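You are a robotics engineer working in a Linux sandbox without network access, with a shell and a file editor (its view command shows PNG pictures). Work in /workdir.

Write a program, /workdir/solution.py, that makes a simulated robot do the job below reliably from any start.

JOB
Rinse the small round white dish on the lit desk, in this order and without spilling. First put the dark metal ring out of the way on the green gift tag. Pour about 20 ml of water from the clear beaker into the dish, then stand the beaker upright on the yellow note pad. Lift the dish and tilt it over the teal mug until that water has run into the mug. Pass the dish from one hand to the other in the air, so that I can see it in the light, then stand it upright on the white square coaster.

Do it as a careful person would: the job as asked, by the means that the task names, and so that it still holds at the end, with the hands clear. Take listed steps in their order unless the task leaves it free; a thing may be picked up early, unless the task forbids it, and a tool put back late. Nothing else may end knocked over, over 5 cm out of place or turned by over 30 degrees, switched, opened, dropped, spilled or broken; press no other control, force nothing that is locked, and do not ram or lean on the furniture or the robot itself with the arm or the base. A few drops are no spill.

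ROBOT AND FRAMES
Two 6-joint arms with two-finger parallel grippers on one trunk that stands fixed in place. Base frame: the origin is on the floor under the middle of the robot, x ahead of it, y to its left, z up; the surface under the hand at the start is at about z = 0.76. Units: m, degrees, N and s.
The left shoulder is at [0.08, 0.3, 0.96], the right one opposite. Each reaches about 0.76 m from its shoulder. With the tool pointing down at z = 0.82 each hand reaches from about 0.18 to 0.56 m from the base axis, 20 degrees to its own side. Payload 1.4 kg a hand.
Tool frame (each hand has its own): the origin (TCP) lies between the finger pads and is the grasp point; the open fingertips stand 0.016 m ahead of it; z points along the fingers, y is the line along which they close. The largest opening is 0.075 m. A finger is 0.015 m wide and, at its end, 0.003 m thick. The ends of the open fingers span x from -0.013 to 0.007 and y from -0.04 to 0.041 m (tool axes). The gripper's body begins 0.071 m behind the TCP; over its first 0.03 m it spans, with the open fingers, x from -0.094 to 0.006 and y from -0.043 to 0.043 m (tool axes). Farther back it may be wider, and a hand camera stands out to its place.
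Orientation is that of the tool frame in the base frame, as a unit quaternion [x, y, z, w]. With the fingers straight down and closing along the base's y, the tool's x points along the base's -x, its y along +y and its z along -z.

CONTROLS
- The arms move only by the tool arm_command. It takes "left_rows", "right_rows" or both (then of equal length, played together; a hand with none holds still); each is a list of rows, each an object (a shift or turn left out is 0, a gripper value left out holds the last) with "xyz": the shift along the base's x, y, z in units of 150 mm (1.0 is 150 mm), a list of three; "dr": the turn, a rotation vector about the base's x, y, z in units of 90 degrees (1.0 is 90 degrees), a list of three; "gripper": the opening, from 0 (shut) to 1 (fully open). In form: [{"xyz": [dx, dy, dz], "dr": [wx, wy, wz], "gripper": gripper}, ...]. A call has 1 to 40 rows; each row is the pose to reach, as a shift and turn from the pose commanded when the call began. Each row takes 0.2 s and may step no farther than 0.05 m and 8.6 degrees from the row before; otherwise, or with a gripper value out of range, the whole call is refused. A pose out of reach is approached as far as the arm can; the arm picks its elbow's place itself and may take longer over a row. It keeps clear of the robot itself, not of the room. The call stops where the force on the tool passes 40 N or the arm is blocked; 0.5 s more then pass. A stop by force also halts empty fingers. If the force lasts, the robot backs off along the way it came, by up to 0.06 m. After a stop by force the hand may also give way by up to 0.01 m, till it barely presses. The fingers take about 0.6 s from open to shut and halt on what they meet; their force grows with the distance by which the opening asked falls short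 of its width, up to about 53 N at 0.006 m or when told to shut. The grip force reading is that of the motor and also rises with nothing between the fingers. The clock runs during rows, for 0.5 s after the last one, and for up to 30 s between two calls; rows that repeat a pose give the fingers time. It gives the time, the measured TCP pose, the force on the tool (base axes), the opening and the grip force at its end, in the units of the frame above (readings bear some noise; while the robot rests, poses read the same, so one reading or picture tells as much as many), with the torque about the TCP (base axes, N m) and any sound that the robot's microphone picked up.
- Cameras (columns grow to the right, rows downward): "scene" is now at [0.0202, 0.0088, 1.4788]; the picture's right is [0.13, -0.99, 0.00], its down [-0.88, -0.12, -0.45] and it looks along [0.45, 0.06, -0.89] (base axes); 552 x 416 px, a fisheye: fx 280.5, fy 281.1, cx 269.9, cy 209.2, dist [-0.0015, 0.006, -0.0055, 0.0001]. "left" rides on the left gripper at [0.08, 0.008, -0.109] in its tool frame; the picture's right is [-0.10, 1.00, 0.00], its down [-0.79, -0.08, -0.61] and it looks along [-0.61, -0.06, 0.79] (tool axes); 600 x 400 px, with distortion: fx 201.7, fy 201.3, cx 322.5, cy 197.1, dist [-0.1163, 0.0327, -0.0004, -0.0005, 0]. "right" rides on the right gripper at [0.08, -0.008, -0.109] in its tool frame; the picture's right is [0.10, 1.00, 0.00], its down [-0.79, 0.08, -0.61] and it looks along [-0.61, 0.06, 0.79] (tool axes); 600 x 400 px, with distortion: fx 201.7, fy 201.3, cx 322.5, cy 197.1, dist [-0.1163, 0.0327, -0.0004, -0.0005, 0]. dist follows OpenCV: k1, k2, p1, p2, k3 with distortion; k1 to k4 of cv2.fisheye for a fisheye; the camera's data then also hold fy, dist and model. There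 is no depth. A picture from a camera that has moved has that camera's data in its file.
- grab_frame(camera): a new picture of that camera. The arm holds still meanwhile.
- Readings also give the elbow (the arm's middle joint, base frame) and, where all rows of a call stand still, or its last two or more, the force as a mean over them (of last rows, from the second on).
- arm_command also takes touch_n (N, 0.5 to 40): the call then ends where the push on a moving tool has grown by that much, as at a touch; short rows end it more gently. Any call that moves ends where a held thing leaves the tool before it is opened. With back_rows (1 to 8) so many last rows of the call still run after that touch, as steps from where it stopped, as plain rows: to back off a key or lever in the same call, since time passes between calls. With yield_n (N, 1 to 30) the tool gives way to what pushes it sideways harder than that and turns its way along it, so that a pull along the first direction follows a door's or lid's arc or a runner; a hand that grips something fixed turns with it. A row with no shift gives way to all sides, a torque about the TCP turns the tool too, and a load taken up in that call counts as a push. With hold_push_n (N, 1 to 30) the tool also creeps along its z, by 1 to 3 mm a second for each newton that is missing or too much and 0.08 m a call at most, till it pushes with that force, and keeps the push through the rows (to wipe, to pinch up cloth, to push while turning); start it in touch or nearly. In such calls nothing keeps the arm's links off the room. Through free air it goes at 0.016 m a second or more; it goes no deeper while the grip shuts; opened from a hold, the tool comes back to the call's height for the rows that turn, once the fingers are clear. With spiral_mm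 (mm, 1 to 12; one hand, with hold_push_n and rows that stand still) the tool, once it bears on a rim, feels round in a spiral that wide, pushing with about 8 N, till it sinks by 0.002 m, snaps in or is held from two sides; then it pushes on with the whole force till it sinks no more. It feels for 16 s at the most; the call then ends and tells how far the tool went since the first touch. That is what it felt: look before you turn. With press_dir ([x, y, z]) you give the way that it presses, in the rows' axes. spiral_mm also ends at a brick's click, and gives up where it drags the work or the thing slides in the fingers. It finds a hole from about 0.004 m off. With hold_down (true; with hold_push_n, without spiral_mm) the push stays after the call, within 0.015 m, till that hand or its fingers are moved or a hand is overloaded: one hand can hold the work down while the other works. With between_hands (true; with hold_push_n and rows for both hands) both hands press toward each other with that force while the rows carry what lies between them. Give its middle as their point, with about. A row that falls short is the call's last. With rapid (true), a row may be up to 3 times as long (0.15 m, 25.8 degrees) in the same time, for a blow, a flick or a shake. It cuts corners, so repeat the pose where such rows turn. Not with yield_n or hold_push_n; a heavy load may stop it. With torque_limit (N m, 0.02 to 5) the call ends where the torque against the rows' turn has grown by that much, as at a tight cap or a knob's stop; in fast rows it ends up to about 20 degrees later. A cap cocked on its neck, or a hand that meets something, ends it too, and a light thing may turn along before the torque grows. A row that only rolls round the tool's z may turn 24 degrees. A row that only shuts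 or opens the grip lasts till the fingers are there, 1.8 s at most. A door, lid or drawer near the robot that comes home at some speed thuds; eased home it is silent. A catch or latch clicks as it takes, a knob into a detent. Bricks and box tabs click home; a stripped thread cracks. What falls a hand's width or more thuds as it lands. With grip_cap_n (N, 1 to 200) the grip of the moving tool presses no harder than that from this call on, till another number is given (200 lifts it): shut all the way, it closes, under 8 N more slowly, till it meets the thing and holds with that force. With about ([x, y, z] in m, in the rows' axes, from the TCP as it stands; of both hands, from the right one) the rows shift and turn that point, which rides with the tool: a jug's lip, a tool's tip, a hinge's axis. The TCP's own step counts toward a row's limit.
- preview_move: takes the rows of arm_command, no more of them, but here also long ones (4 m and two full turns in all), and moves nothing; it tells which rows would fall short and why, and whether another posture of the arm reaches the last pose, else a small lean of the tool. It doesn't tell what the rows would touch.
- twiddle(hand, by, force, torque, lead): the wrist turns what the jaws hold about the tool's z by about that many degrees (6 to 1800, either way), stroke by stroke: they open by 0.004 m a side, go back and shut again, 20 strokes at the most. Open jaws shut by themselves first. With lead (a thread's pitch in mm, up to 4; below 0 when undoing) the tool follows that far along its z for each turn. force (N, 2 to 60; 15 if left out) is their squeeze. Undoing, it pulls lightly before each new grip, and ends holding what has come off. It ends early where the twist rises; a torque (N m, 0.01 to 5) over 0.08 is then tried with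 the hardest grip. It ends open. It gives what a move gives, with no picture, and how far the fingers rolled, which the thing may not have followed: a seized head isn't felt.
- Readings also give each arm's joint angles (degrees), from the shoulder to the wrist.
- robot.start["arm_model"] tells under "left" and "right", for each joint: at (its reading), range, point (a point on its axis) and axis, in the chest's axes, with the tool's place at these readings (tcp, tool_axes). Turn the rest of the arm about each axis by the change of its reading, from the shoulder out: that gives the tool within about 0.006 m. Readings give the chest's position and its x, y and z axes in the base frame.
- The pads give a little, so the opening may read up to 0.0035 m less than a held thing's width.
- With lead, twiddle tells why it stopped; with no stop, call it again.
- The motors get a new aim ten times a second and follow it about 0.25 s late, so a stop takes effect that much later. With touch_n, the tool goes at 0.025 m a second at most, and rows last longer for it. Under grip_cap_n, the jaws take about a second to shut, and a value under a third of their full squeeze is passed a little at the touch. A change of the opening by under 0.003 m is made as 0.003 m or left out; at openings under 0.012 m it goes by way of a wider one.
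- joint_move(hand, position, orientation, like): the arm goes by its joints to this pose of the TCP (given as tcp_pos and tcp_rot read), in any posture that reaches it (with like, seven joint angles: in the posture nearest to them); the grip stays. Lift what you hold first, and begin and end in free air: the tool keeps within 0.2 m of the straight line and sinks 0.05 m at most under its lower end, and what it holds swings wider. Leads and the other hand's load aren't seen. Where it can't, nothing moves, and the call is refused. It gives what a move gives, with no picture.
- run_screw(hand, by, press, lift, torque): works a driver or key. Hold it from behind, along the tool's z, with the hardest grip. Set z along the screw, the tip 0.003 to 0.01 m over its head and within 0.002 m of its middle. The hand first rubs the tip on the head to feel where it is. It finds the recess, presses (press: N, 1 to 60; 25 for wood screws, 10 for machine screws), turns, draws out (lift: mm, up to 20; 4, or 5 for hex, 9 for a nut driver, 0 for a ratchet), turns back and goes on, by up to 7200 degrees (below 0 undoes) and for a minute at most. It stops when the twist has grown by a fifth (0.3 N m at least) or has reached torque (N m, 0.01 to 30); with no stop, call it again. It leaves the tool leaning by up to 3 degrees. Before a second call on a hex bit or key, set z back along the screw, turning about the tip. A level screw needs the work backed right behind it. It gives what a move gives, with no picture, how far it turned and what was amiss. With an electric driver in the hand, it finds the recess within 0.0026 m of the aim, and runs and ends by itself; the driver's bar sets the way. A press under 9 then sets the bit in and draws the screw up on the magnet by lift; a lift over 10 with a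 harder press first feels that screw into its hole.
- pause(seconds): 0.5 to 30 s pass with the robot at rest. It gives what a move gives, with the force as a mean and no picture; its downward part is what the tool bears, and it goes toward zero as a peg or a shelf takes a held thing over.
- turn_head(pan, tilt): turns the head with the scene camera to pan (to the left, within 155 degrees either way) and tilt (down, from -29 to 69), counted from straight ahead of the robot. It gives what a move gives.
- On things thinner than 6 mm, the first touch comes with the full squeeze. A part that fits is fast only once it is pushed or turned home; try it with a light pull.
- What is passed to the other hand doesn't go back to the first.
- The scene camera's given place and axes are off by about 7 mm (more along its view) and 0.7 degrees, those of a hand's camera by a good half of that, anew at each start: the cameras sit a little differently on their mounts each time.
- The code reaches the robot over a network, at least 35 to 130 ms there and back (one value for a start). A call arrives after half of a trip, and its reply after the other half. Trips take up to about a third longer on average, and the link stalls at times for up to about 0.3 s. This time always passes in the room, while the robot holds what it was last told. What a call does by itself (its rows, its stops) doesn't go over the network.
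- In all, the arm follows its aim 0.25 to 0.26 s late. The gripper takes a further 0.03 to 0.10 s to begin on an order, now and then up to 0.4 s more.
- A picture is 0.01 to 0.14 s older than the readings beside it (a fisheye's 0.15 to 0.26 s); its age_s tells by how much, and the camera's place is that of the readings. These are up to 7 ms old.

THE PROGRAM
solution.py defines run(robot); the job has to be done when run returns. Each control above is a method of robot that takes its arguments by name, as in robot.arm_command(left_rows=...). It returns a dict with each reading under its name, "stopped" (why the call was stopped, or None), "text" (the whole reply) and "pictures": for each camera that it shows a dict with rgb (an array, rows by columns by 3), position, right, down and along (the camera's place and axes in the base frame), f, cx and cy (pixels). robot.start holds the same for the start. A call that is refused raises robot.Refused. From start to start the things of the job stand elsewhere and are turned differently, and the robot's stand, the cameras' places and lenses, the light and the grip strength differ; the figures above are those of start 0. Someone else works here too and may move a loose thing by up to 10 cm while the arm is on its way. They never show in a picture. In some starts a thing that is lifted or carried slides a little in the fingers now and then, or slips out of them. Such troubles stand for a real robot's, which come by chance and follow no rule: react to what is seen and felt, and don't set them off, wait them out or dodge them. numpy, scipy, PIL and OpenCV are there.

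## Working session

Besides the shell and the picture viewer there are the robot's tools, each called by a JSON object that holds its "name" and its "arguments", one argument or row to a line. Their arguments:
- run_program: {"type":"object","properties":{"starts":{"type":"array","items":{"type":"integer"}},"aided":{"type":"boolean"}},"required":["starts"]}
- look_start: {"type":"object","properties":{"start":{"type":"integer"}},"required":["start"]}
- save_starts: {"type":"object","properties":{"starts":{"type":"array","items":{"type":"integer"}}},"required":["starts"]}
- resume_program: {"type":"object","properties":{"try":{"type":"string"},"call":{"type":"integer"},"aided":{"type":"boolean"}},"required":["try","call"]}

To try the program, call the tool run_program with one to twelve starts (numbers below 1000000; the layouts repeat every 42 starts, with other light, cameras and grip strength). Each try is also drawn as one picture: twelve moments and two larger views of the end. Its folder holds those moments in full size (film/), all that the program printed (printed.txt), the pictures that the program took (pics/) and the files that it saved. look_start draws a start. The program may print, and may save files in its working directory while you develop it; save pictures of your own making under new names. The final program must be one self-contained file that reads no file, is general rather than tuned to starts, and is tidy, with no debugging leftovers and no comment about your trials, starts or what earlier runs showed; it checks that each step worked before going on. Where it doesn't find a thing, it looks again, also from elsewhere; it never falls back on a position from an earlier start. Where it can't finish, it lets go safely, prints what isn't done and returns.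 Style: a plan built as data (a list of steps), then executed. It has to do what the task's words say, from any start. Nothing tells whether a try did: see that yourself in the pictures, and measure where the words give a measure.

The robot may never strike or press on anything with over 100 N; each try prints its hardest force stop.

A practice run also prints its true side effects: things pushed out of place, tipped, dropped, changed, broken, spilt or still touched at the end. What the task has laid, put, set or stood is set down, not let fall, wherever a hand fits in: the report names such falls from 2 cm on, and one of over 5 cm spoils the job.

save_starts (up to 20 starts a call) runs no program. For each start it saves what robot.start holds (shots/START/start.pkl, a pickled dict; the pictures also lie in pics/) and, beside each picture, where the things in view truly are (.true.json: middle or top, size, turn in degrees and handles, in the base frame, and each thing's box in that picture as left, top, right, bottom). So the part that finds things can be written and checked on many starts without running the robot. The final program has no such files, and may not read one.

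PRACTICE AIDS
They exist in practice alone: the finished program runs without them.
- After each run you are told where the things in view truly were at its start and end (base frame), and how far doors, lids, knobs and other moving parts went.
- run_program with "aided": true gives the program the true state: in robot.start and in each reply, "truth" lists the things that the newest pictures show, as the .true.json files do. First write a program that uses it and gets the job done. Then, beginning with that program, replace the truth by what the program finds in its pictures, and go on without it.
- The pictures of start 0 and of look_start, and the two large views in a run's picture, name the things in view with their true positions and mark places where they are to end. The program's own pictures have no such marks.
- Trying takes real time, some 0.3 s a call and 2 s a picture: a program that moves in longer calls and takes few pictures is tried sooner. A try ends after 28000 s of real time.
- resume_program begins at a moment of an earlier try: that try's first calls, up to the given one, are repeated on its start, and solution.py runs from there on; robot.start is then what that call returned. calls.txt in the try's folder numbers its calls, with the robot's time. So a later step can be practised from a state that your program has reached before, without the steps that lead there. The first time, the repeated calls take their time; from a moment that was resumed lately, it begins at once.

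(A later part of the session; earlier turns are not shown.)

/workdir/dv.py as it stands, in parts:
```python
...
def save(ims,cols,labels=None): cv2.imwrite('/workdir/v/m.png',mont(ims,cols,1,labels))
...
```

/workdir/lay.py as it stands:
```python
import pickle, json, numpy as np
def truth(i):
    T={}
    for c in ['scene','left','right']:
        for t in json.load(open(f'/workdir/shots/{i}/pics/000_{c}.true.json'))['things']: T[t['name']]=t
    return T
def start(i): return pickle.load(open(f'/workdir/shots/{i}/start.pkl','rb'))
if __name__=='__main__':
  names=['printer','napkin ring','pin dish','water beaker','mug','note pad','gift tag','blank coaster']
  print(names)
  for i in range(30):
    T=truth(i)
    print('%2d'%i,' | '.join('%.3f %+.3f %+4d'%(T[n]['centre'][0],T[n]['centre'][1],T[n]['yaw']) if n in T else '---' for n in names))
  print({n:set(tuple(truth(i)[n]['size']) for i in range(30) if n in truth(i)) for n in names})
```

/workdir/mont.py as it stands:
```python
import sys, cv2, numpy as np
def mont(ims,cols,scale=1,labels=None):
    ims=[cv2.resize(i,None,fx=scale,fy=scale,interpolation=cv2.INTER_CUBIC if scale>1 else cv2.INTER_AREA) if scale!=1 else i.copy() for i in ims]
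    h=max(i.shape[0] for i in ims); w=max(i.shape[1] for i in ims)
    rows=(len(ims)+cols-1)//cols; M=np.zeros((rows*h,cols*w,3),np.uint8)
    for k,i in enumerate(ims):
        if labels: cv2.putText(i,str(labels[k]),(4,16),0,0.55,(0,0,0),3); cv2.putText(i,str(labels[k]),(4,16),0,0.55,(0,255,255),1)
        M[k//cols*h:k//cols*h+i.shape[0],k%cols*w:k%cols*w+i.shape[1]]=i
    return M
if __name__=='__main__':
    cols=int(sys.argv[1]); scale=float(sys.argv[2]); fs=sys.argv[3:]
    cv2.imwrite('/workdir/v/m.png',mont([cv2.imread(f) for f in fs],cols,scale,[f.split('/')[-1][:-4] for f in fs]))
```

View /workdir/v/m.png

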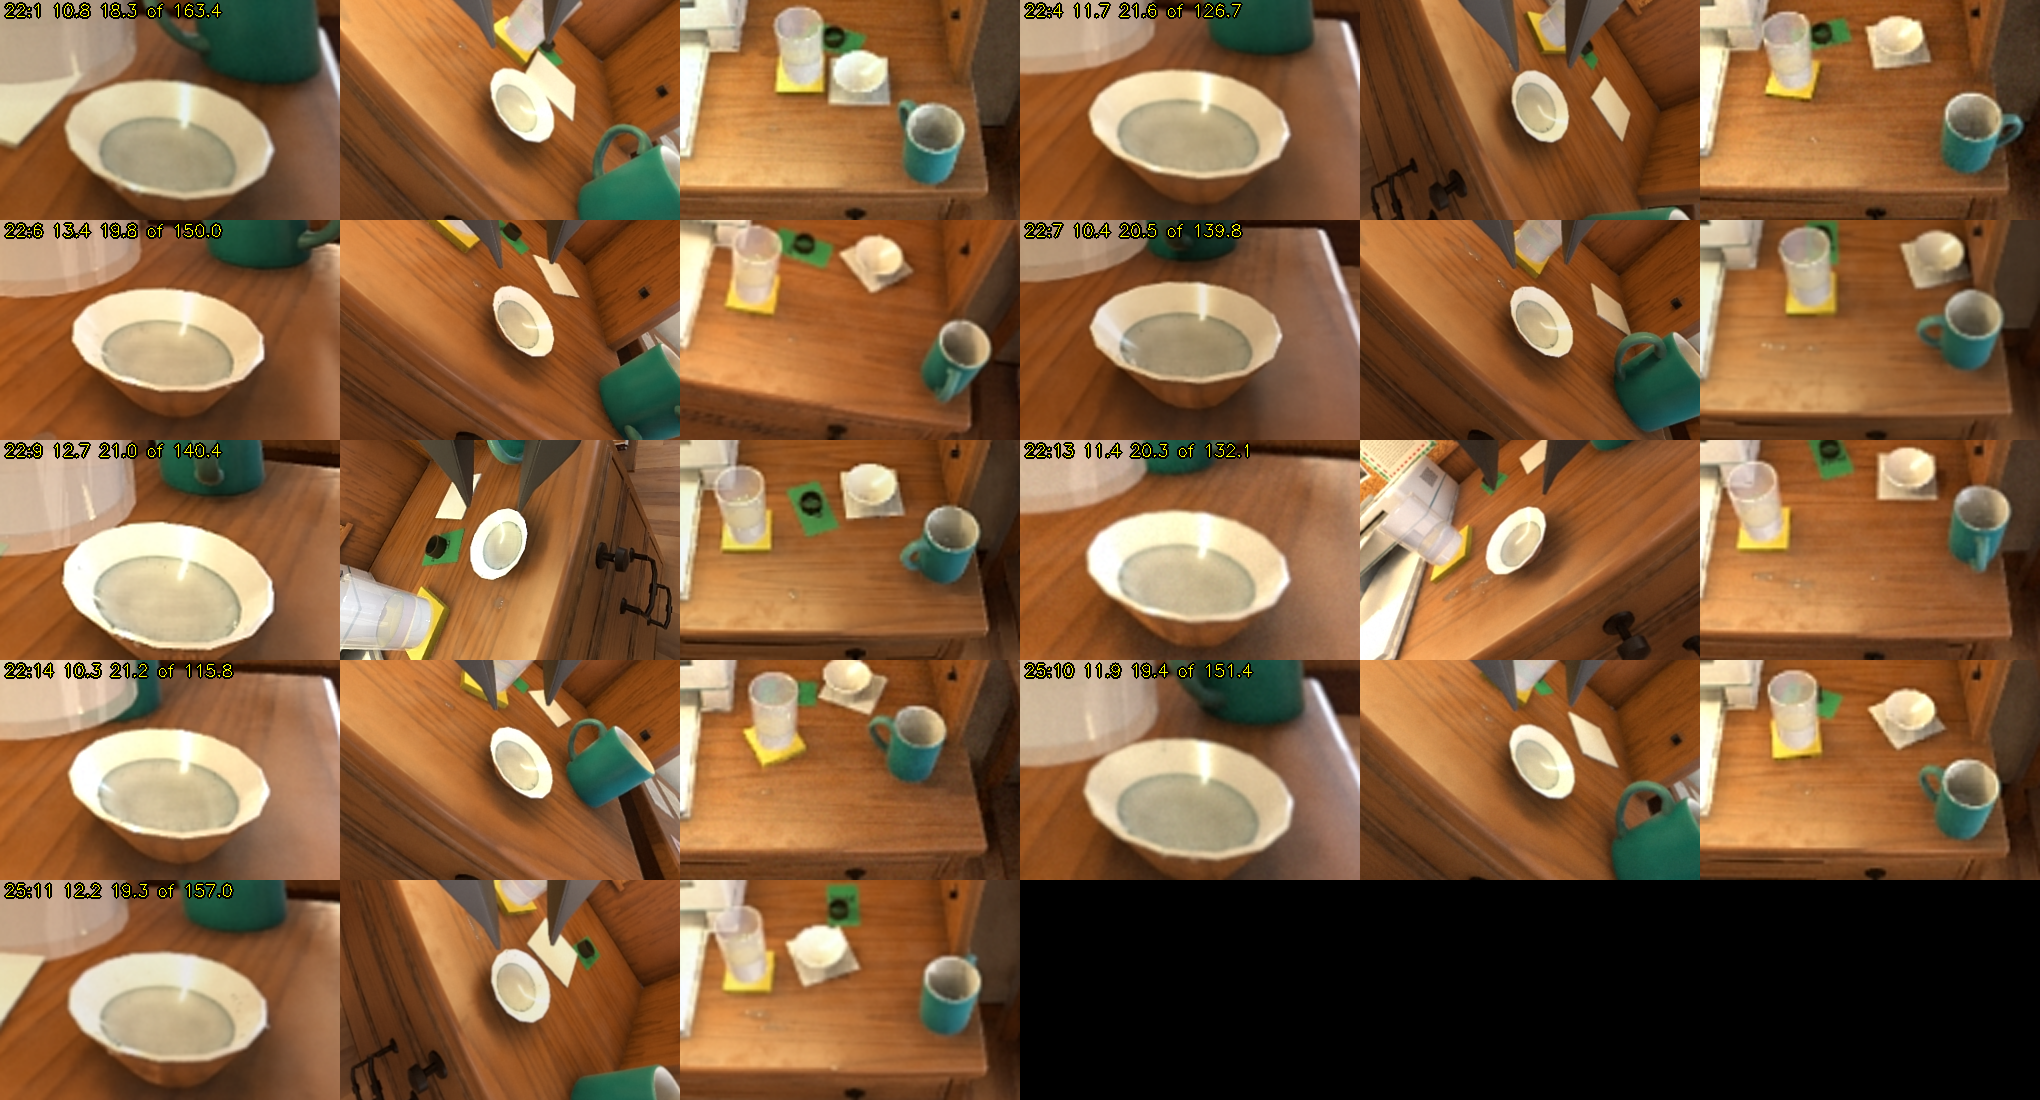

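```bash
cd /workdir && cat dv.py; cat devlog.py; sed -n 390,494p runs/022_start6/log.txt | cut -c1-200 | grep -v "^ *drive" | head -70; sed -n 280,305p runs/022_start7/log.txt | cut -c1-200
```

```text
from core import *
import core, pickle, glob, json
from mont import mont
from lay import start, truth
np.set_printoptions(precision=4,suppress=True,linewidth=200)
NAMES={'ring':'napkin ring','dish':'pin dish','beaker':'water beaker','mug':'mug','tag':'gift tag','pad':'note pad','coaster':'blank coaster'}
def tpose(t): return pose([t['centre'][0],t['centre'][1],t['foot_top_z'][0]],turn(UP*t['yaw']))
def nominal_mount(h):
    s=1 if h=='left' else -1
    A=np.array([[-.0975*s,.9952,0],[0,0,0],[-.609,-.0597*s,.791]]); A[1]=np.cross(A[2],A[0])
    return pose([.08,.008*s,-.1091],Rotation.from_matrix(A.T).as_matrix())
def calib(pics,h,gap=.075):
    vs=[View(p) for p in pics]
    for v in vs: v.pose=nominal_mount(h)
    o=finger_outlines(h,gap); G=grid(*[span(.012,.0015)]*3); sc=sum(search_outline(v,o,np.eye(4),G) for v in vs)
    T,q,_=fit_outline(vs,lambda e:o,pose(G[sc.argmax()]),[.004]*3+[.3]*3); return inverse(T)@nominal_mount(h),q
def show(v,items,s=2,crop=None,gamma=False,mask=False):
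    im=v.rgb[:,:,::-1].copy()
    if gamma: im=np.uint8(np.sqrt(im/255)*255)
    if mask: im[v.clear==0]=im[v.clear==0]*[.6,.6,.6]+[70,0,0]
    x0,y0=0,0
    if crop is not None: x0,y0,w,h=[int(c) for c in crop]; x0=min(max(x0,0),im.shape[1]-w); y0=min(max(y0,0),im.shape[0]-h); im=im[y0:y0+h,x0:x0+w]
    b=cv2.resize(im,None,fx=s,fy=s,interpolation=cv2.INTER_CUBIC)
    for it in items:
        n,T=it[:2]; col=it[2] if len(it)>2 else (255,0,255)
        for o in (outlines_of(n,carry(inverse(T),v.eye)) if isinstance(n,str) else n):
            for u in o.drawn(v,T)[0]: cv2.circle(b,tuple(np.int32(np.clip(((u-[x0,y0])+.5)*s*8,-1e5,1e5))),8,col,-1,cv2.LINE_AA,3)
    return b
def save(ims,cols,labels=None): cv2.imwrite('/workdir/v/m.png',mont(ims,cols,1,labels))
def load(run,n): return pickle.load(open(glob.glob('/workdir/runs/%03d_*/s%02d_*.pkl'%(run,n))[0],'rb'))
def kload(run,n):
    d=pickle.load(open(glob.glob('/workdir/runs/%03d_*/k%03d_*.pkl'%(run,n))[0],'rb')); v=View.__new__(View); v.__dict__.update(d['view']); v.log=np.log(v.rgb.astype(np.float32)+12); d['view']=v; return d
def zoom(v,c,w,h,s,flip=True,stretch=None,items=()):
    im=show(v,items,s,(c[0]-w//2,c[1]-h//2,w,h))
    if stretch: lo,hi=stretch; im=np.uint8(np.clip((im.astype(float)-lo)*255/(hi-lo),0,255))
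    return im[::-1,::-1].copy() if flip else im
def kl(run,st,n):
    d=pickle.load(open(glob.glob('/workdir/runs/%03d_start%d/k%03d_*.pkl'%(run,st,n))[0],'rb')); v=View.__new__(View); v.__dict__.update(d['view']); v.log=np.log(v.rgb.astype(np.float32)+12); d['view']=v; return d
def jpgs(run,st,ns,cols=2,s=0.5):
    fs=[glob.glob('/workdir/runs/%03d_start%d/k%03d_*.jpg'%(run,st,n))[0] for n in ns]
    save([cv2.resize(cv2.imread(f),None,fx=s,fy=s,interpolation=cv2.INTER_AREA) for f in fs],cols,[f.split('/')[-1][:-4] for f in fs])
def topdown(v,centre,heading,z=DESK_Z,half=.13,res=.0005,gain=1):
    a=span(half,res); P=grid(a,a); h=heading_vec(heading); l=np.cross(UP,h)
    W=vec(*centre[:2],z)+P[:,1:2]*h-P[:,:1]*l
    im=v.sample(v.rgb,v.pixels(W)).reshape(len(a),len(a),3)[:,:,::-1].copy(); im=np.uint8(np.clip(im*float(gain),0,255)); n=len(a)//2
    for k in range(-12,13): cv2.line(im,(n+int(k*.01/res),n-3-3*(k%5==0)),(n+int(k*.01/res),n+3+3*(k%5==0)),(255,0,0),1)
    return im
def plot(curves,x,w=1000,h=220,lo=0,hi=1.6,title=''):
    im=np.full((h,w,3),255,np.uint8); cols=[(200,0,0),(0,150,0),(0,0,220),(0,150,200),(200,0,200),(100,100,100),(0,0,0),(200,200,0)]
    X=(x-x[0])/(x[-1]-x[0])*(w-1)
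    for t in np.arange(np.ceil(x[0]/10)*10,x[-1],10): u=int((t-x[0])/(x[-1]-x[0])*(w-1)); cv2.line(im,(u,0),(u,h),(220,220,220)); cv2.putText(im,'%d'%t,(u,h-3),0,.35,(0,0,0))
    for i,(l,c) in enumerate(curves):
        cv2.polylines(im,[np.int32(np.c_[X,h-(c-lo)/(hi-lo)*h])],False,cols[i%8],1,cv2.LINE_AA); cv2.putText(im,l,(5,26+12*i),0,.38,cols[i%8])
    cv2.putText(im,title,(5,12),0,.45,(0,0,0)); return im
import numpy as np, cv2, pickle, os, time
np.set_printoptions(precision=4,suppress=True,linewidth=220)
class D: f=None; n=0; quiet=False; job=None; t0=time.time()
def note(*a):
    if D.quiet: return
    if D.f is None: D.f=open('log.txt','w')
    print(*a,file=D.f,flush=True)
def show_off(A,B):
    import core
    s,r=core.difference(B,A); return (s*1000).round(1),r.round(1)
def keep(tag,view,items,hand=None,extra=None):
    if D.quiet: return
    import core
    D.n+=1; name='k%03d_%s'%(D.n,tag); im=view.rgb[:,:,::-1].copy(); s=2
    e=cv2.morphologyEx(view.clear,cv2.MORPH_GRADIENT,np.ones((2,2),np.uint8))>0; im[e]=(255,120,0)
    b=cv2.resize(im,None,fx=s,fy=s,interpolation=cv2.INTER_CUBIC)
    for it in items:
        n,T=it[:2]; col=it[2] if len(it)>2 else (255,0,255)
        for o in (core.outlines_of(n,core.carry(core.inverse(T),view.eye)) if isinstance(n,str) else n):
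            for u in o.drawn(view,T)[0]: cv2.circle(b,tuple(int(c) for c in np.clip((u+.5)*s*8,-1e5,1e5)),9,col,-1,cv2.LINE_AA,3)
    if hand is not None: b=b[::-1,::-1]
    cv2.imwrite(name+'.jpg',b,[cv2.IMWRITE_JPEG_QUALITY,90])
    v=view.copy(); v._shades={}; v.log=None
    pickle.dump(dict(view=v.__dict__,items=[i[:2] for i in items if isinstance(i[0],str)],extra=extra,hand=None if hand is None else dict(name=hand.name,pose=hand.pose,mount=hand.mount,gap=hand.gap,load=hand.load,things=dict(hand.job.room.things))),open(name+'.pkl','wb'))
    note('  >',name)
===== 7 pass the dish to the other hand
survey mug score 0.91 hidden [ 0.472  -0.2596  0.76  ] [-1. -3.]
  > k068_scene
plan passing left 1.05
path left free 0.013
  > k069_left_held
held left dish score 1.03 moved [0. 0. 0.] [0. 0. 0.] gap 0.0021
look left turn [ 0.16  0.05 -0.08] sd [0.15 0.12 0.13] doubt 0.6 True
path right free 0.045
look right turn [ 0.11 -0.76 -0.15] sd [0.19 0.19 0.13] doubt 0.6 True
  > k070_right_dish
spot right dish score 0.39 off [  0.6   4.6 -10. ] sd [1.  2.1 2.6]
look right turn [ 0.39 -0.32 -0.21] sd [0.24 0.19 0.12] doubt 0.6 True
  > k071_right_dish
spot right dish score 0.18 off [ -3.6 -13.8   2.5] sd [1.1 1.4 1.5]
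SETBACK pass the dish to the other hand the right camera doesn't show the dish
grip right 0.0363 -> 0.0363 0.2 [ 0.4611 -0.0597  0.9208] [1.0, 0.0, 1.6]
path right free 0.033
path left free 0.038
desk [ 0.3963 -0.3012 -0.0044] fit 0.71 [0.1675 0.305  0.2154]
survey mug score 0.74  [ 0.4762 -0.2584  0.76  ] [ 3. -1.]
survey beaker score 0.79  [0.5719 0.0647 0.772 ] [4. 4.]
survey ring score 0.89  [ 0.6839 -0.0075  0.761 ] [8. 2.]
survey pad score 1.05 hidden [0.5658 0.0638 0.76  ] [-3.  2.]
survey tag score 1.00  [ 0.6839 -0.0048  0.76  ] [-2. -0.]
survey coaster score 1.00  [ 0.6741 -0.1371  0.76  ] [ 1. -0.]
  > k072_scene
survey mug score 0.72  [ 0.4762 -0.2584  0.76  ] [ 3. -1.]
survey beaker score 0.79  [0.5719 0.0647 0.772 ] [4. 4.]
survey ring score 0.89  [ 0.6838 -0.0074  0.761 ] [8. 2.]
survey pad score 1.05 hidden [0.5657 0.0637 0.76  ] [-3.  2.]
survey tag score 1.00  [ 0.6839 -0.0048  0.76  ] [-2. -0.]
survey coaster score 1.00  [ 0.6741 -0.1371  0.76  ] [1. 0.]
  > k073_scene
plan passing left 1.05
path left free 0.035
  > k074_left_held
held left dish score 1.03 moved [0. 0. 0.] [0. 0. 0.] gap 0.0021
look left turn [ 0.07 -0.02  0.31] sd [0.15 0.14 0.13] doubt 0.6 True
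path right free 0.043
look right turn [-0.04 -0.05  0.07] sd [0.19 0.22 0.18] doubt 0.6 True
  > k075_right_dish
spot right dish score 0.37 off [  2.5   6.2 -10.4] sd [0.9 2.  2.5]
look right turn [ 0.1  -0.38 -0.22] sd [0.22 0.19 0.16] doubt 0.6 True
  > k076_right_dish
spot right dish score 0.16 off [-9.5  9.1 12. ] sd [3.1 5.4 2.4]
SETBACK pass the dish to the other hand the right camera doesn't show the dish
grip right 0.0363 -> 0.0363 0.1 [ 0.4639 -0.0585  0.9196] [0.0, -1.1, 2.1]
path right free 0.029
path left free 0.038
desk [ 0.3965 -0.302  -0.0052] fit 0.70 [0.0984 0.3937 0.1934]
survey mug score 0.74  [ 0.4756 -0.2579  0.76  ] [ 2. -1.]
survey beaker score 0.80  [0.5721 0.0648 0.772 ] [5. 4.]
survey ring score 0.98  [ 0.6834 -0.0077  0.761 ] [8. 2.]
survey pad score 1.05 hidden [0.5643 0.0629 0.76  ] [-4.  1.]
survey tag score 1.00  [ 0.684  -0.0046  0.76  ] [-2.  0.]
survey coaster score 1.00  [ 0.6739 -0.1371  0.76  ] [1. 0.]
  > k077_scene
survey mug score 0.74  [ 0.4756 -0.258   0.76  ] [ 3. -1.]
survey beaker score 0.78  [0.5722 0.0648 0.772 ] [5. 4.]
survey ring score 0.98  [ 0.6833 -0.0077  0.761 ] [8. 2.]
survey pad score 1.09 hidden [0.5642 0.063  0.76  ] [-4.  1.]
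survey tag score 1.00  [ 0.684  -0.0045  0.76  ] [-2.  0.]
survey coaster score 1.00  [ 0.6739 -0.137   0.76  ] [1. 0.]
  > k078_scene
plan passing left 2.65
path left free 0.035
  > k079_left_held
held left dish score 1.03 moved [0. 0. 0.] [0. 0. 0.] gap 0.0021
look left turn [-0.04 -0.1   0.12] sd [0.15 0.13 0.13] doubt 0.6 True
path left free 0.039
drive left 137.7 to [0.5418 0.1002 0.8755] off [0.8 0.8 0.3] [-0.2 -0.  -0.4] bias [ 0.15  0.22 -0.18 -0.86  0.23  0.12] gap 0.0686
  > k050_left_held
held left beaker score 0.84 moved [0. 0. 0.] [0. 0. 0.] gap 0.0686
look left turn [ 0.01 -0.02  0.19] sd [0.13 0.12 0.2 ] doubt 0.6 True
  > k051_left_pad
spot left pad score 0.54 off [ 2.9 -3.4 -0.4] sd [0.5 0.3 0.3]
drive left 140.6 to [0.543  0.0984 0.8435] off [ 0.4 -0.1  2.1] [-0.2  0.1 -0. ] bias [ 0.2   0.38 -0.08 -1.1   0.35  0.06] gap 0.0686
  > k052_left_held
held left beaker score 0.96 moved [0. 0. 0.] [0. 0. 0.] gap 0.0686
look left turn [ 0.   -0.02 -0.02] sd [0.13 0.13 0.23] doubt 0.6 True
  > k053_left_pad
spot left pad score 0.78 off [19.2  0.2  0.1] sd [0.9 0.3 0.5]
moved pad
SETBACK stand the beaker on the note pad the pad is not where it was
drive left 142.8 to [0.5433 0.0981 0.8735] off [ 0.8  0.1 -3.1] [ 0.1 -0.1  0.4] bias [ 0.2   0.05 -0.1  -0.74  0.35 -0.02] gap 0.0686
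path left free 0.036
drive left 147.1 to [0.4054 0.3053 0.9135] off [ 2.9 -0.7  4.2] [ 0.1 -0.7 -0.1] bias [ 0.1   0.1   0.19 -0.63  0.28  0.01] gap 0.068
desk [ 0.3458 -0.195  -0.0008] fit 0.77 [ 0.2595 -0.5875 -0.3891]
survey mug score 0.71  [ 0.4485 -0.1363  0.76  ] [ 0. -0.]
survey dish score 1.00  [0.417  0.0331 0.76  ] [ 1. -1.]
survey ring score 0.97  [0.661  0.0904 0.761 ] [-0.  0.]
survey pad score 1.00  [0.5426 0.0998 0.76  ] [-20.   2.]
MOVED pad
survey tag score 0.98  [0.6582 0.0908 0.76  ] [2. 2.]
survey coaster score 1.00  [ 0.612  -0.1005  0.76  ] [1. 0.]
```

```bash
cd /workdir && python - <<'E'
from dv import *
fs=['runs/022_start6/k070_right_dish.jpg','runs/022_start6/k071_right_dish.jpg','runs/022_start7/k051_left_pad.jpg','runs/022_start7/k053_left_pad.jpg']
save([cv2.resize(cv2.imread(f),None,fx=.75,fy=.75,interpolation=cv2.INTER_AREA) for f in fs],2,[f[5:] for f in fs])
E
cat src/p5*.py | sed -n 1,130p
```

```text
# ----------------------------------------------------------------------------
# Finding things in pictures
# ----------------------------------------------------------------------------

TINTS = {  # ranges of log(green / red) and log(blue / green)
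    "tag": ((0.2, 1.2), (-1.2, -0.33)), "mug": ((0.15, 1.5), (-0.3, 0.3)), "pad": ((-0.24, 0.1), (-2.0, -0.36)),
    "coaster": ((-0.24, 0.1), (-0.38, 0.1)), "dish": ((-0.26, 0.1), (-0.36, 0.1)), "beaker": ((-0.3, 0.1), (-0.3, 0.15)),
}
WORK_AREA = (vec(0.0, 0.0), vec(0.45, 0.44))  # on the desk, from its front right corner
DESK_EDGES = (  # corners, a point on the brighter side and the step in shade, from the same corner
    (((-0.0075, 0.6), (-0.0075, -0.001)), (0.2, 0.3), 0.2),
    (((-0.0075, -0.001), (0.19, -0.001)), (0.2, 0.3), 0.4),
    (((0.0485, 0.67), (0.0485, 0.4465), (0.2565, 0.4465)), (0.15, 0.55), 0.45),
    (((0.2565, 0.44), (0.2565, 0.394), (0.48, 0.394)), (0.35, 0.5), 0.5),
)
SEEN_WELL, SEEN_SURELY = 0.42, 0.7


def face_points(name, eye):
    """Points of a thing that show its colour from `eye` (in the thing's frame), however it is turned."""
    if name in FLAT:
        width, _, thickness = FLAT[name]
        return np.vstack([circle(r * width, thickness, FULL_TURN[::4]) for r in (0.25, 0.42)])
    if name == "dish":
        return circle(0.033, 0.021, FULL_TURN[::2])
    foot, _, height = ROUND[name]
    facing = np.arctan2(eye[1], eye[0]) + np.linspace(-0.9, 0.9, 6)
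    return np.vstack([circle(foot, s * height, facing) for s in (0.15, 0.35, 0.55, 0.75)])


def tint_share(view, name, points):
    """For rows of points, the share of the visible ones that has the thing's colour."""
    uv = view.pixels(points)
    seen = view.visible(uv)
    ratios = np.diff(view.sample(view.log, uv), axis=-1)
    low, high = np.array(TINTS[name]).T
    fits = ((ratios > low) & (ratios < high)).all(-1)
    return (fits * seen).sum(-1) / np.maximum(seen.sum(-1), 0.12 * seen.shape[-1])


def find_thing(view, name, T, shifts, turns=(0,), doubt=(0.01, 0.01, 0, 0, 0, 0)):
    """Looks for a thing at these shifts and turns from pose T. Gives its pose, a score and the covariance."""
    tint = np.ones(len(shifts))
    if name in TINTS:
        faces = carry(T, face_points(name, carry(inverse(T), view.eye)))
        tint = np.minimum(tint_share(view, name, faces + shifts[:, None]) / 0.8, 1)
    likely = np.argsort(0.01 * np.linalg.norm(shifts, axis=1) - tint)[:3000] if name in TINTS else np.arange(len(shifts))
    likely = likely[tint[likely] > 0.3]
    if not len(likely):
        return T, 0.0, None
    tries = []
    for angle in turns:
        turned = turned_about(T, T[:3, 3], angle * UP)
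        scores = search_outline(view, outlines_of(name, carry(inverse(turned), view.eye)), turned, shifts[likely]) * tint[likely]
        tries.append((scores.max(), shifted(turned, shifts[likely[scores.argmax()]]), tint[likely[scores.argmax()]]))
    _, best, best_tint = max(tries, key=lambda t: t[0])
    found, fit, covariance = fit_outline([view], lambda eye: outlines_of(name, eye), best, doubt, (3, 2, 1.5, 1.5))
    return found, fit * best_tint, covariance


def find_on_desk(view, name, corner, z=DESK_Z):
    """Searches the whole work area."""
    near, far = WORK_AREA
    shifts = grid(*[span(half, 0.004) for half in (far - near) / 2], [0])
    T = pose([*(corner[:2] + (near + far) / 2), z])
    if name not in FLAT:
        return find_thing(view, name, T, shifts)
    turns = np.arange(0, 180 if name == "tag" else 90, 7.5)
    return find_thing(view, name, T, shifts, turns, (0.01, 0.01, 0, 0, 0, 8))


def find_handle(view, mug):
    """The heading of the mug's handle; where none shows, it is behind the mug."""
    view = view.copy()
    view.hide(carry(mug, solid_points("mug")), 1)
    bow = np.array([(0.056, 0, 0.082), (0.066, 0, 0.076), (0.071, 0, 0.066), (0.072, 0, 0.055), (0.069, 0, 0.044), (0.06, 0, 0.033)])
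    headings = np.arange(0, 360, 4)
    uv = view.pixels(mug[:3, 3] + np.einsum("kij,nj->kni", about(UP, headings), bow))
    teal, seen = view.sample(view.shade("green"), uv), view.visible(uv)
    scores = (np.clip((teal + 0.05) / 0.2, -1, 1) * seen).sum(1)
    scores = sum(np.roll(scores, k) for k in (-1, 0, 1)) / 3
    return float(headings[scores.argmax()]) if scores.max() > 0.5 else heading_of(mug[:3, 3] - view.eye)


def find_desk(view):
    """The shift of the furniture (to the desk's front right corner, on the floor), and a score."""
    outlines = [Outline.polyline(np.c_[corners, np.full(len(corners), DESK_Z)], vec(*inner, DESK_Z), "white", contrast, 0.01)
                for corners, inner, contrast in DESK_EDGES]
    guess = pose(vec(0.4, -0.25, 0))
    shifts = grid(span(0.2, 0.006), span(0.25, 0.006), [0])
    guess = shifted(guess, shifts[search_outline(view, outlines, guess, shifts, 2.5).argmax()])
    shifts = grid(span(0.024, 0.003), span(0.018, 0.003), span(0.03, 0.006))
    guess = shifted(guess, shifts[search_outline(view, outlines, guess, shifts, 1.5).argmax()])
    found, fit, _ = fit_outline([view], lambda eye: outlines, guess, (0.01, 0.01, 0.01, 0, 0, 0), (3, 2, 1.5))
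    return found[:3, 3], fit


def unhidden(view, room, name, place=None):
    """The view with all that is covered which may stand between the camera and this thing."""
    view = view.copy()
    for other, T in room.things.items():
        away = T[:3, 3] - view.eye
        if other == name or other not in ROUND or away @ view.pose[:3, 2] < 0.03 or (name, other) == ("dish", "ring"):
            continue
        if (name, other) == ("ring", "dish"):
            foot, top, height = ROUND["dish"]
            near = np.arctan2(-away[1], -away[0]) + np.linspace(-0.55, 0.55, 5)
            if -away[2] < 1.2 * np.hypot(*away[:2]):
                view.hide(carry(pose(T[:3, 3]), np.vstack([circle(top, height, near), circle(top, 0, near)])), 1)
        elif place is None or name in FLAT or np.hypot(*away[:2]) < np.hypot(*(place - view.eye)[:2]):
            view.hide(carry(T, solid_points(other)), 1)
            if other == "mug" and room.handle is not None:
                view.hide(T[:3, 3] + grid((0.04, 0.077), (-0.007, 0.007), (0.022, 0.088)) @ about(UP, room.handle).T, 1)
    return view


def share_in_sight(view, name, T):
    return view.visible(view.pixels(carry(T, solid_points(name)))).mean()


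def find_in_hand(view, name, in_tool):
    """Finds a held thing, which may have slid or swung between the pads. The view is posed in tool axes.

    Gives its pose in the tool and a score. The known pose stays unless another fits clearly better.
    """
    def outlines(eye):
        return [o.carried(in_tool) for o in outlines_of(name, carry(inverse(in_tool), eye))]
```

View /workdir/v/m.png

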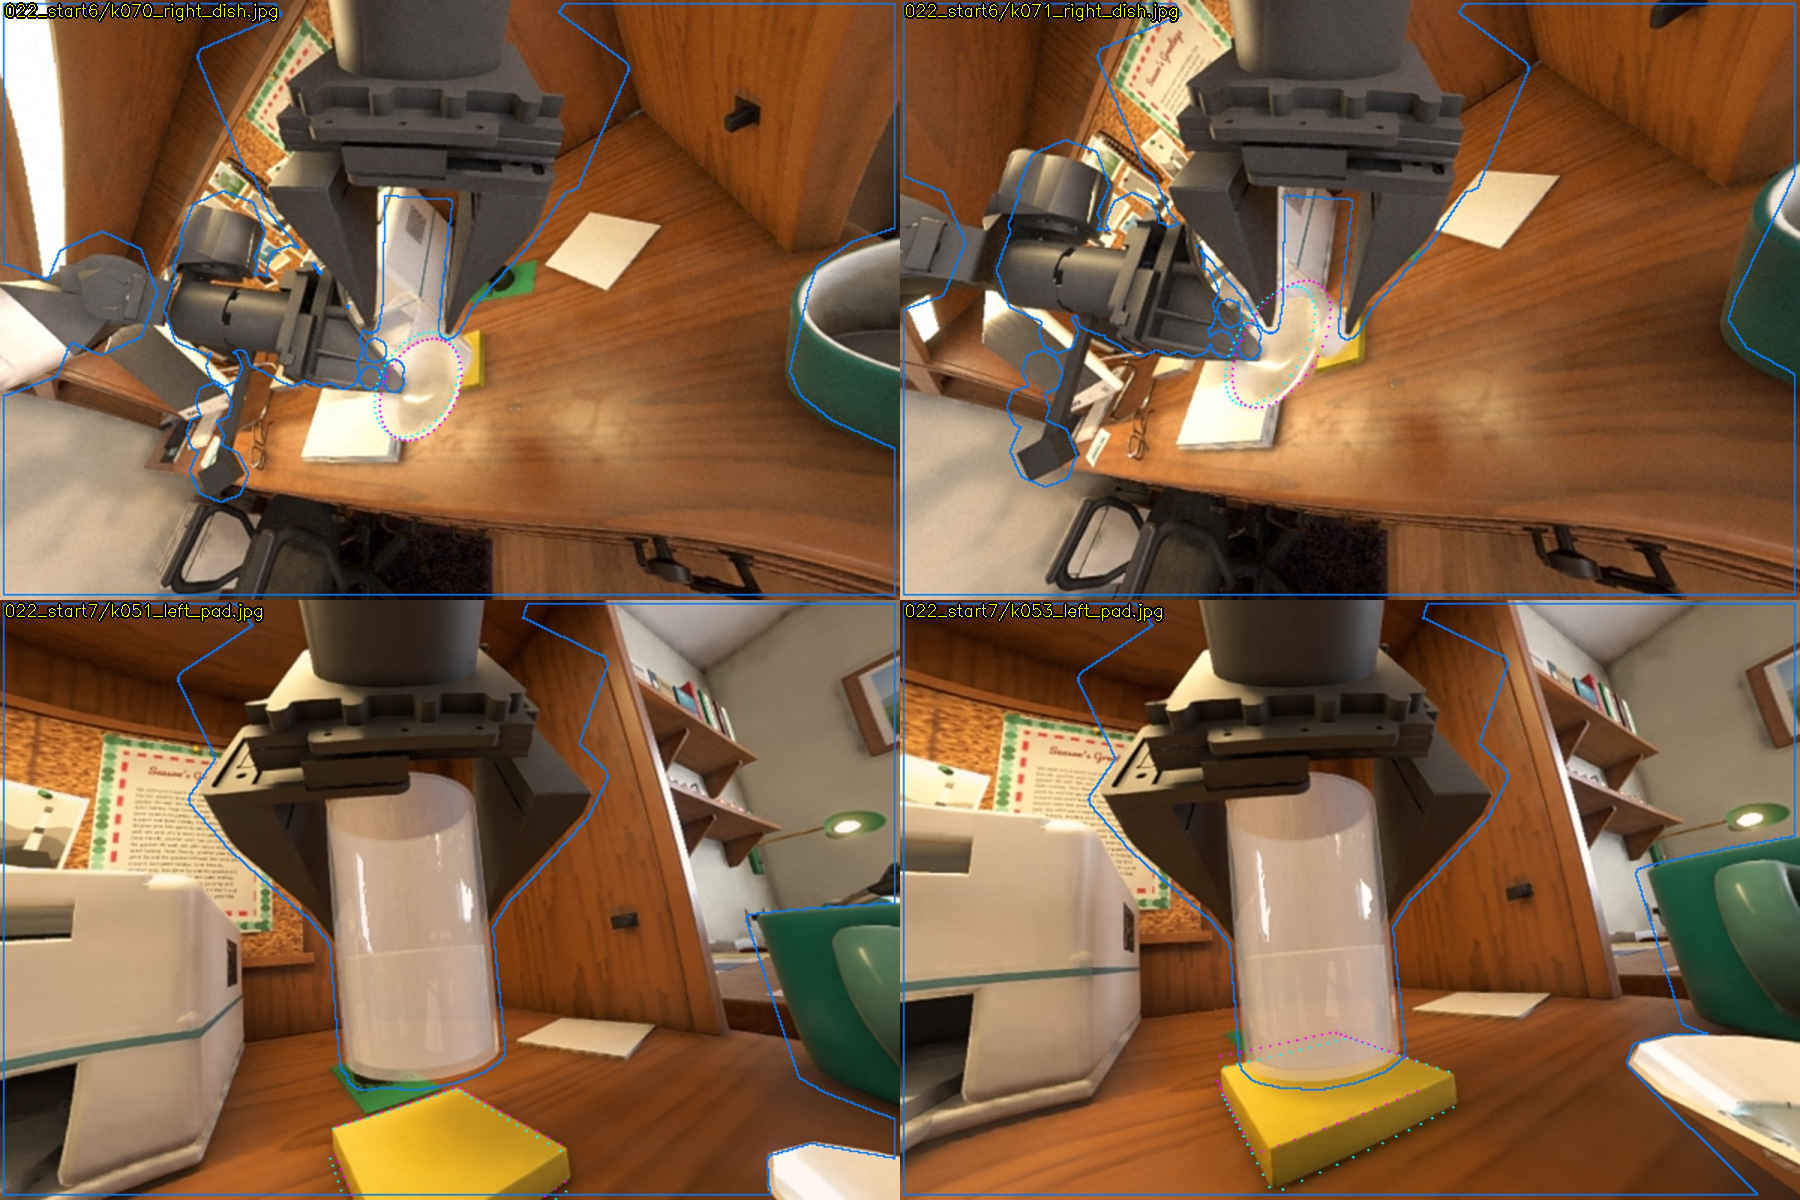

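```bash
cd /workdir && for d in runs/01[4-7]_* runs/02[125]_*; do [ -f $d/log.txt ] || continue; echo -n "$(basename $d): "; sed -n '/===== 7/,/===== 8/p' $d/log.txt | grep "^spot" | sed 's/spot \(.\).* score//; s/sd.*//' | tr '\n' '|' | cut -c1-150; echo; done | grep -v '^$'; for d in runs/01[4-7]_* runs/02[125]_*; do [ -f $d/log.txt ] || continue; awk -v d=$(basename $d) '/=====/{s=$2} /^survey/{l=$0} /^MOVED/{print d, s, l}' $d/log.txt | cut -c1-130; done
```

```text
014_start3: 
015_start3: 
016_start11:  0.79 off [-1.4  6.2  2.7] | 0.43 off [ 3.8  1.5 -3.4] |
016_start22: 
016_start3:  0.79 off [-2.6  0.9 -2.2] | 0.59 off [-0.3 -0.8  0.6] |
016_start8:  0.58 off [-1.5  3.3 -0.4] | 0.71 off [ 2.7 -5.8 -9.2] |
017_start1:  0.89 off [-2.2  0.6  2.8] | 0.73 off [ 1.6  2.7 -4.4] |
017_start10:  0.66 off [-1.6  0.6  0.6] | 0.48 off [ 2.4  5.1 -4.2] |
017_start13: 
017_start14: 
017_start2:  0.75 off [-8.1  4.7 11. ] | 0.70 off [ 4.7 -4.7 -7.8] |
017_start22:  0.76 off [-2.3  3.5 -1. ] | 0.64 off [ 1.5  2.  -2.1] |
017_start5:  0.72 off [-3.6  2.2  2.1] | 0.58 off [ 1.3  2.6 -4.2] |
017_start6:  0.95 off [-4.2 -4.4  8.7] | 0.92 off [ 0.7 -0.3 -1.8] |
022_start1:  0.96 off [-2.8  1.1  2.6] | 0.78 off [ 1.2  1.6 -2.8] |
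022_start10:  0.83 off [-4.1  2.4  1.4] | 0.70 off [ 1.8  2.2 -2.7] |
022_start13:  0.98 off [-3.5 -6.1  1.8] | 0.74 off [ 0.3 -1.  -2.5] |
022_start14:  0.66 off [ 2.4  2.9 -3.7] | 0.23 off [-16.7 -13.3   9.7] |
022_start4:  0.97 off [-1.3  2.7 -0.2] | 0.59 off [ 2.   1.7 -1.7] |
022_start6:  0.39 off [  0.6   4.6 -10. ] | 0.18 off [ -3.6 -13.8   2.5] | 0.37 off [  2.5   6.2 -10.4] | 0.16 off [-9.5  9.1 12. ] | 0.54 off [ 0.4  2.7 -5.5] | 
022_start7:  0.90 off [-3.6  2.3  1.4] | 0.74 off [ 0.5  0.6 -1.9] |
022_start9:  0.91 off [-0.2 -1.2 -0.4] | 0.80 off [-0.  -2.3 -2.6] |
025_start10:  0.83 off [-1.6  0.6  1.4] | 0.67 off [ 2.3  2.6 -3.2] |
025_start11:  0.77 off [-0.9  4.3  2.4] | 0.60 off [ 2.7  0.7 -2.5] |
016_start22 4 survey dish score 1.00  [ 0.4636 -0.0186  0.76  ] [ 9. -9.]
016_start22 5 survey ring score 0.76 hidden [0.5616 0.0228 0.76  ] [-26. -24.]
016_start22 5 survey ring score 1.00  [0.5857 0.0492 0.761 ] [24. 26.]
016_start22 5 survey pad score 1.00  [0.7016 0.0868 0.76  ] [14.  3.]
016_start22 5 survey pad score 0.90  [0.7044 0.0874 0.76  ] [18.  4.]
016_start22 5 survey pad score 0.90  [0.7039 0.0874 0.76  ] [17.  5.]
016_start22 5 survey pad score 1.00  [0.7016 0.0867 0.76  ] [14.  3.]
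016_start22 5 survey pad score 1.00  [0.7015 0.0866 0.76  ] [13.  2.]
017_start1 6 survey dish score 0.88  [0.4862 0.0153 0.76  ] [ 18. -13.]
017_start10 5 survey ring score 0.83 hidden [ 0.5029 -0.1379  0.76  ] [-171. -191.]
017_start2 2 survey mug score 0.74  [ 0.5561 -0.079   0.76  ] [14. 74.]
017_start22 2 survey mug score 0.76  [ 0.4739 -0.1411  0.76  ] [-13.  28.]
017_start22 5 survey ring score 0.51 hidden [0.5749 0.0168 0.761 ] [-13. -21.]
017_start22 5 survey ring score 0.60  [0.5584 0.026  0.761 ] [-17.   9.]
017_start5 5 survey ring score 0.46 hidden [0.6537 0.0707 0.761 ] [ 12. -20.]
017_start6 3 survey ring score 0.95  [0.6801 0.0005 0.761 ] [16. 11.]
017_start6 8 survey coaster score 0.82  [ 0.6613 -0.1308  0.76  ] [-12.   9.]
022_start10 8 survey ring score 0.89 hidden [0.6528 0.0265 0.76  ] [-21. -30.]
022_start10 8 survey coaster score 1.00  [ 0.6277 -0.107   0.76  ] [13. -4.]
022_start14 2 survey mug score 0.86  [ 0.5465 -0.1958  0.76  ] [99. 24.]
022_start14 6 survey ring score 0.90 hidden [ 0.6855 -0.0308  0.76  ] [ -8. -34.]
022_start6 2 survey mug score 0.74  [ 0.4748 -0.2586  0.76  ] [-64.  15.]
022_start7 5 survey pad score 1.00  [0.5426 0.0998 0.76  ] [-20.   2.]
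```

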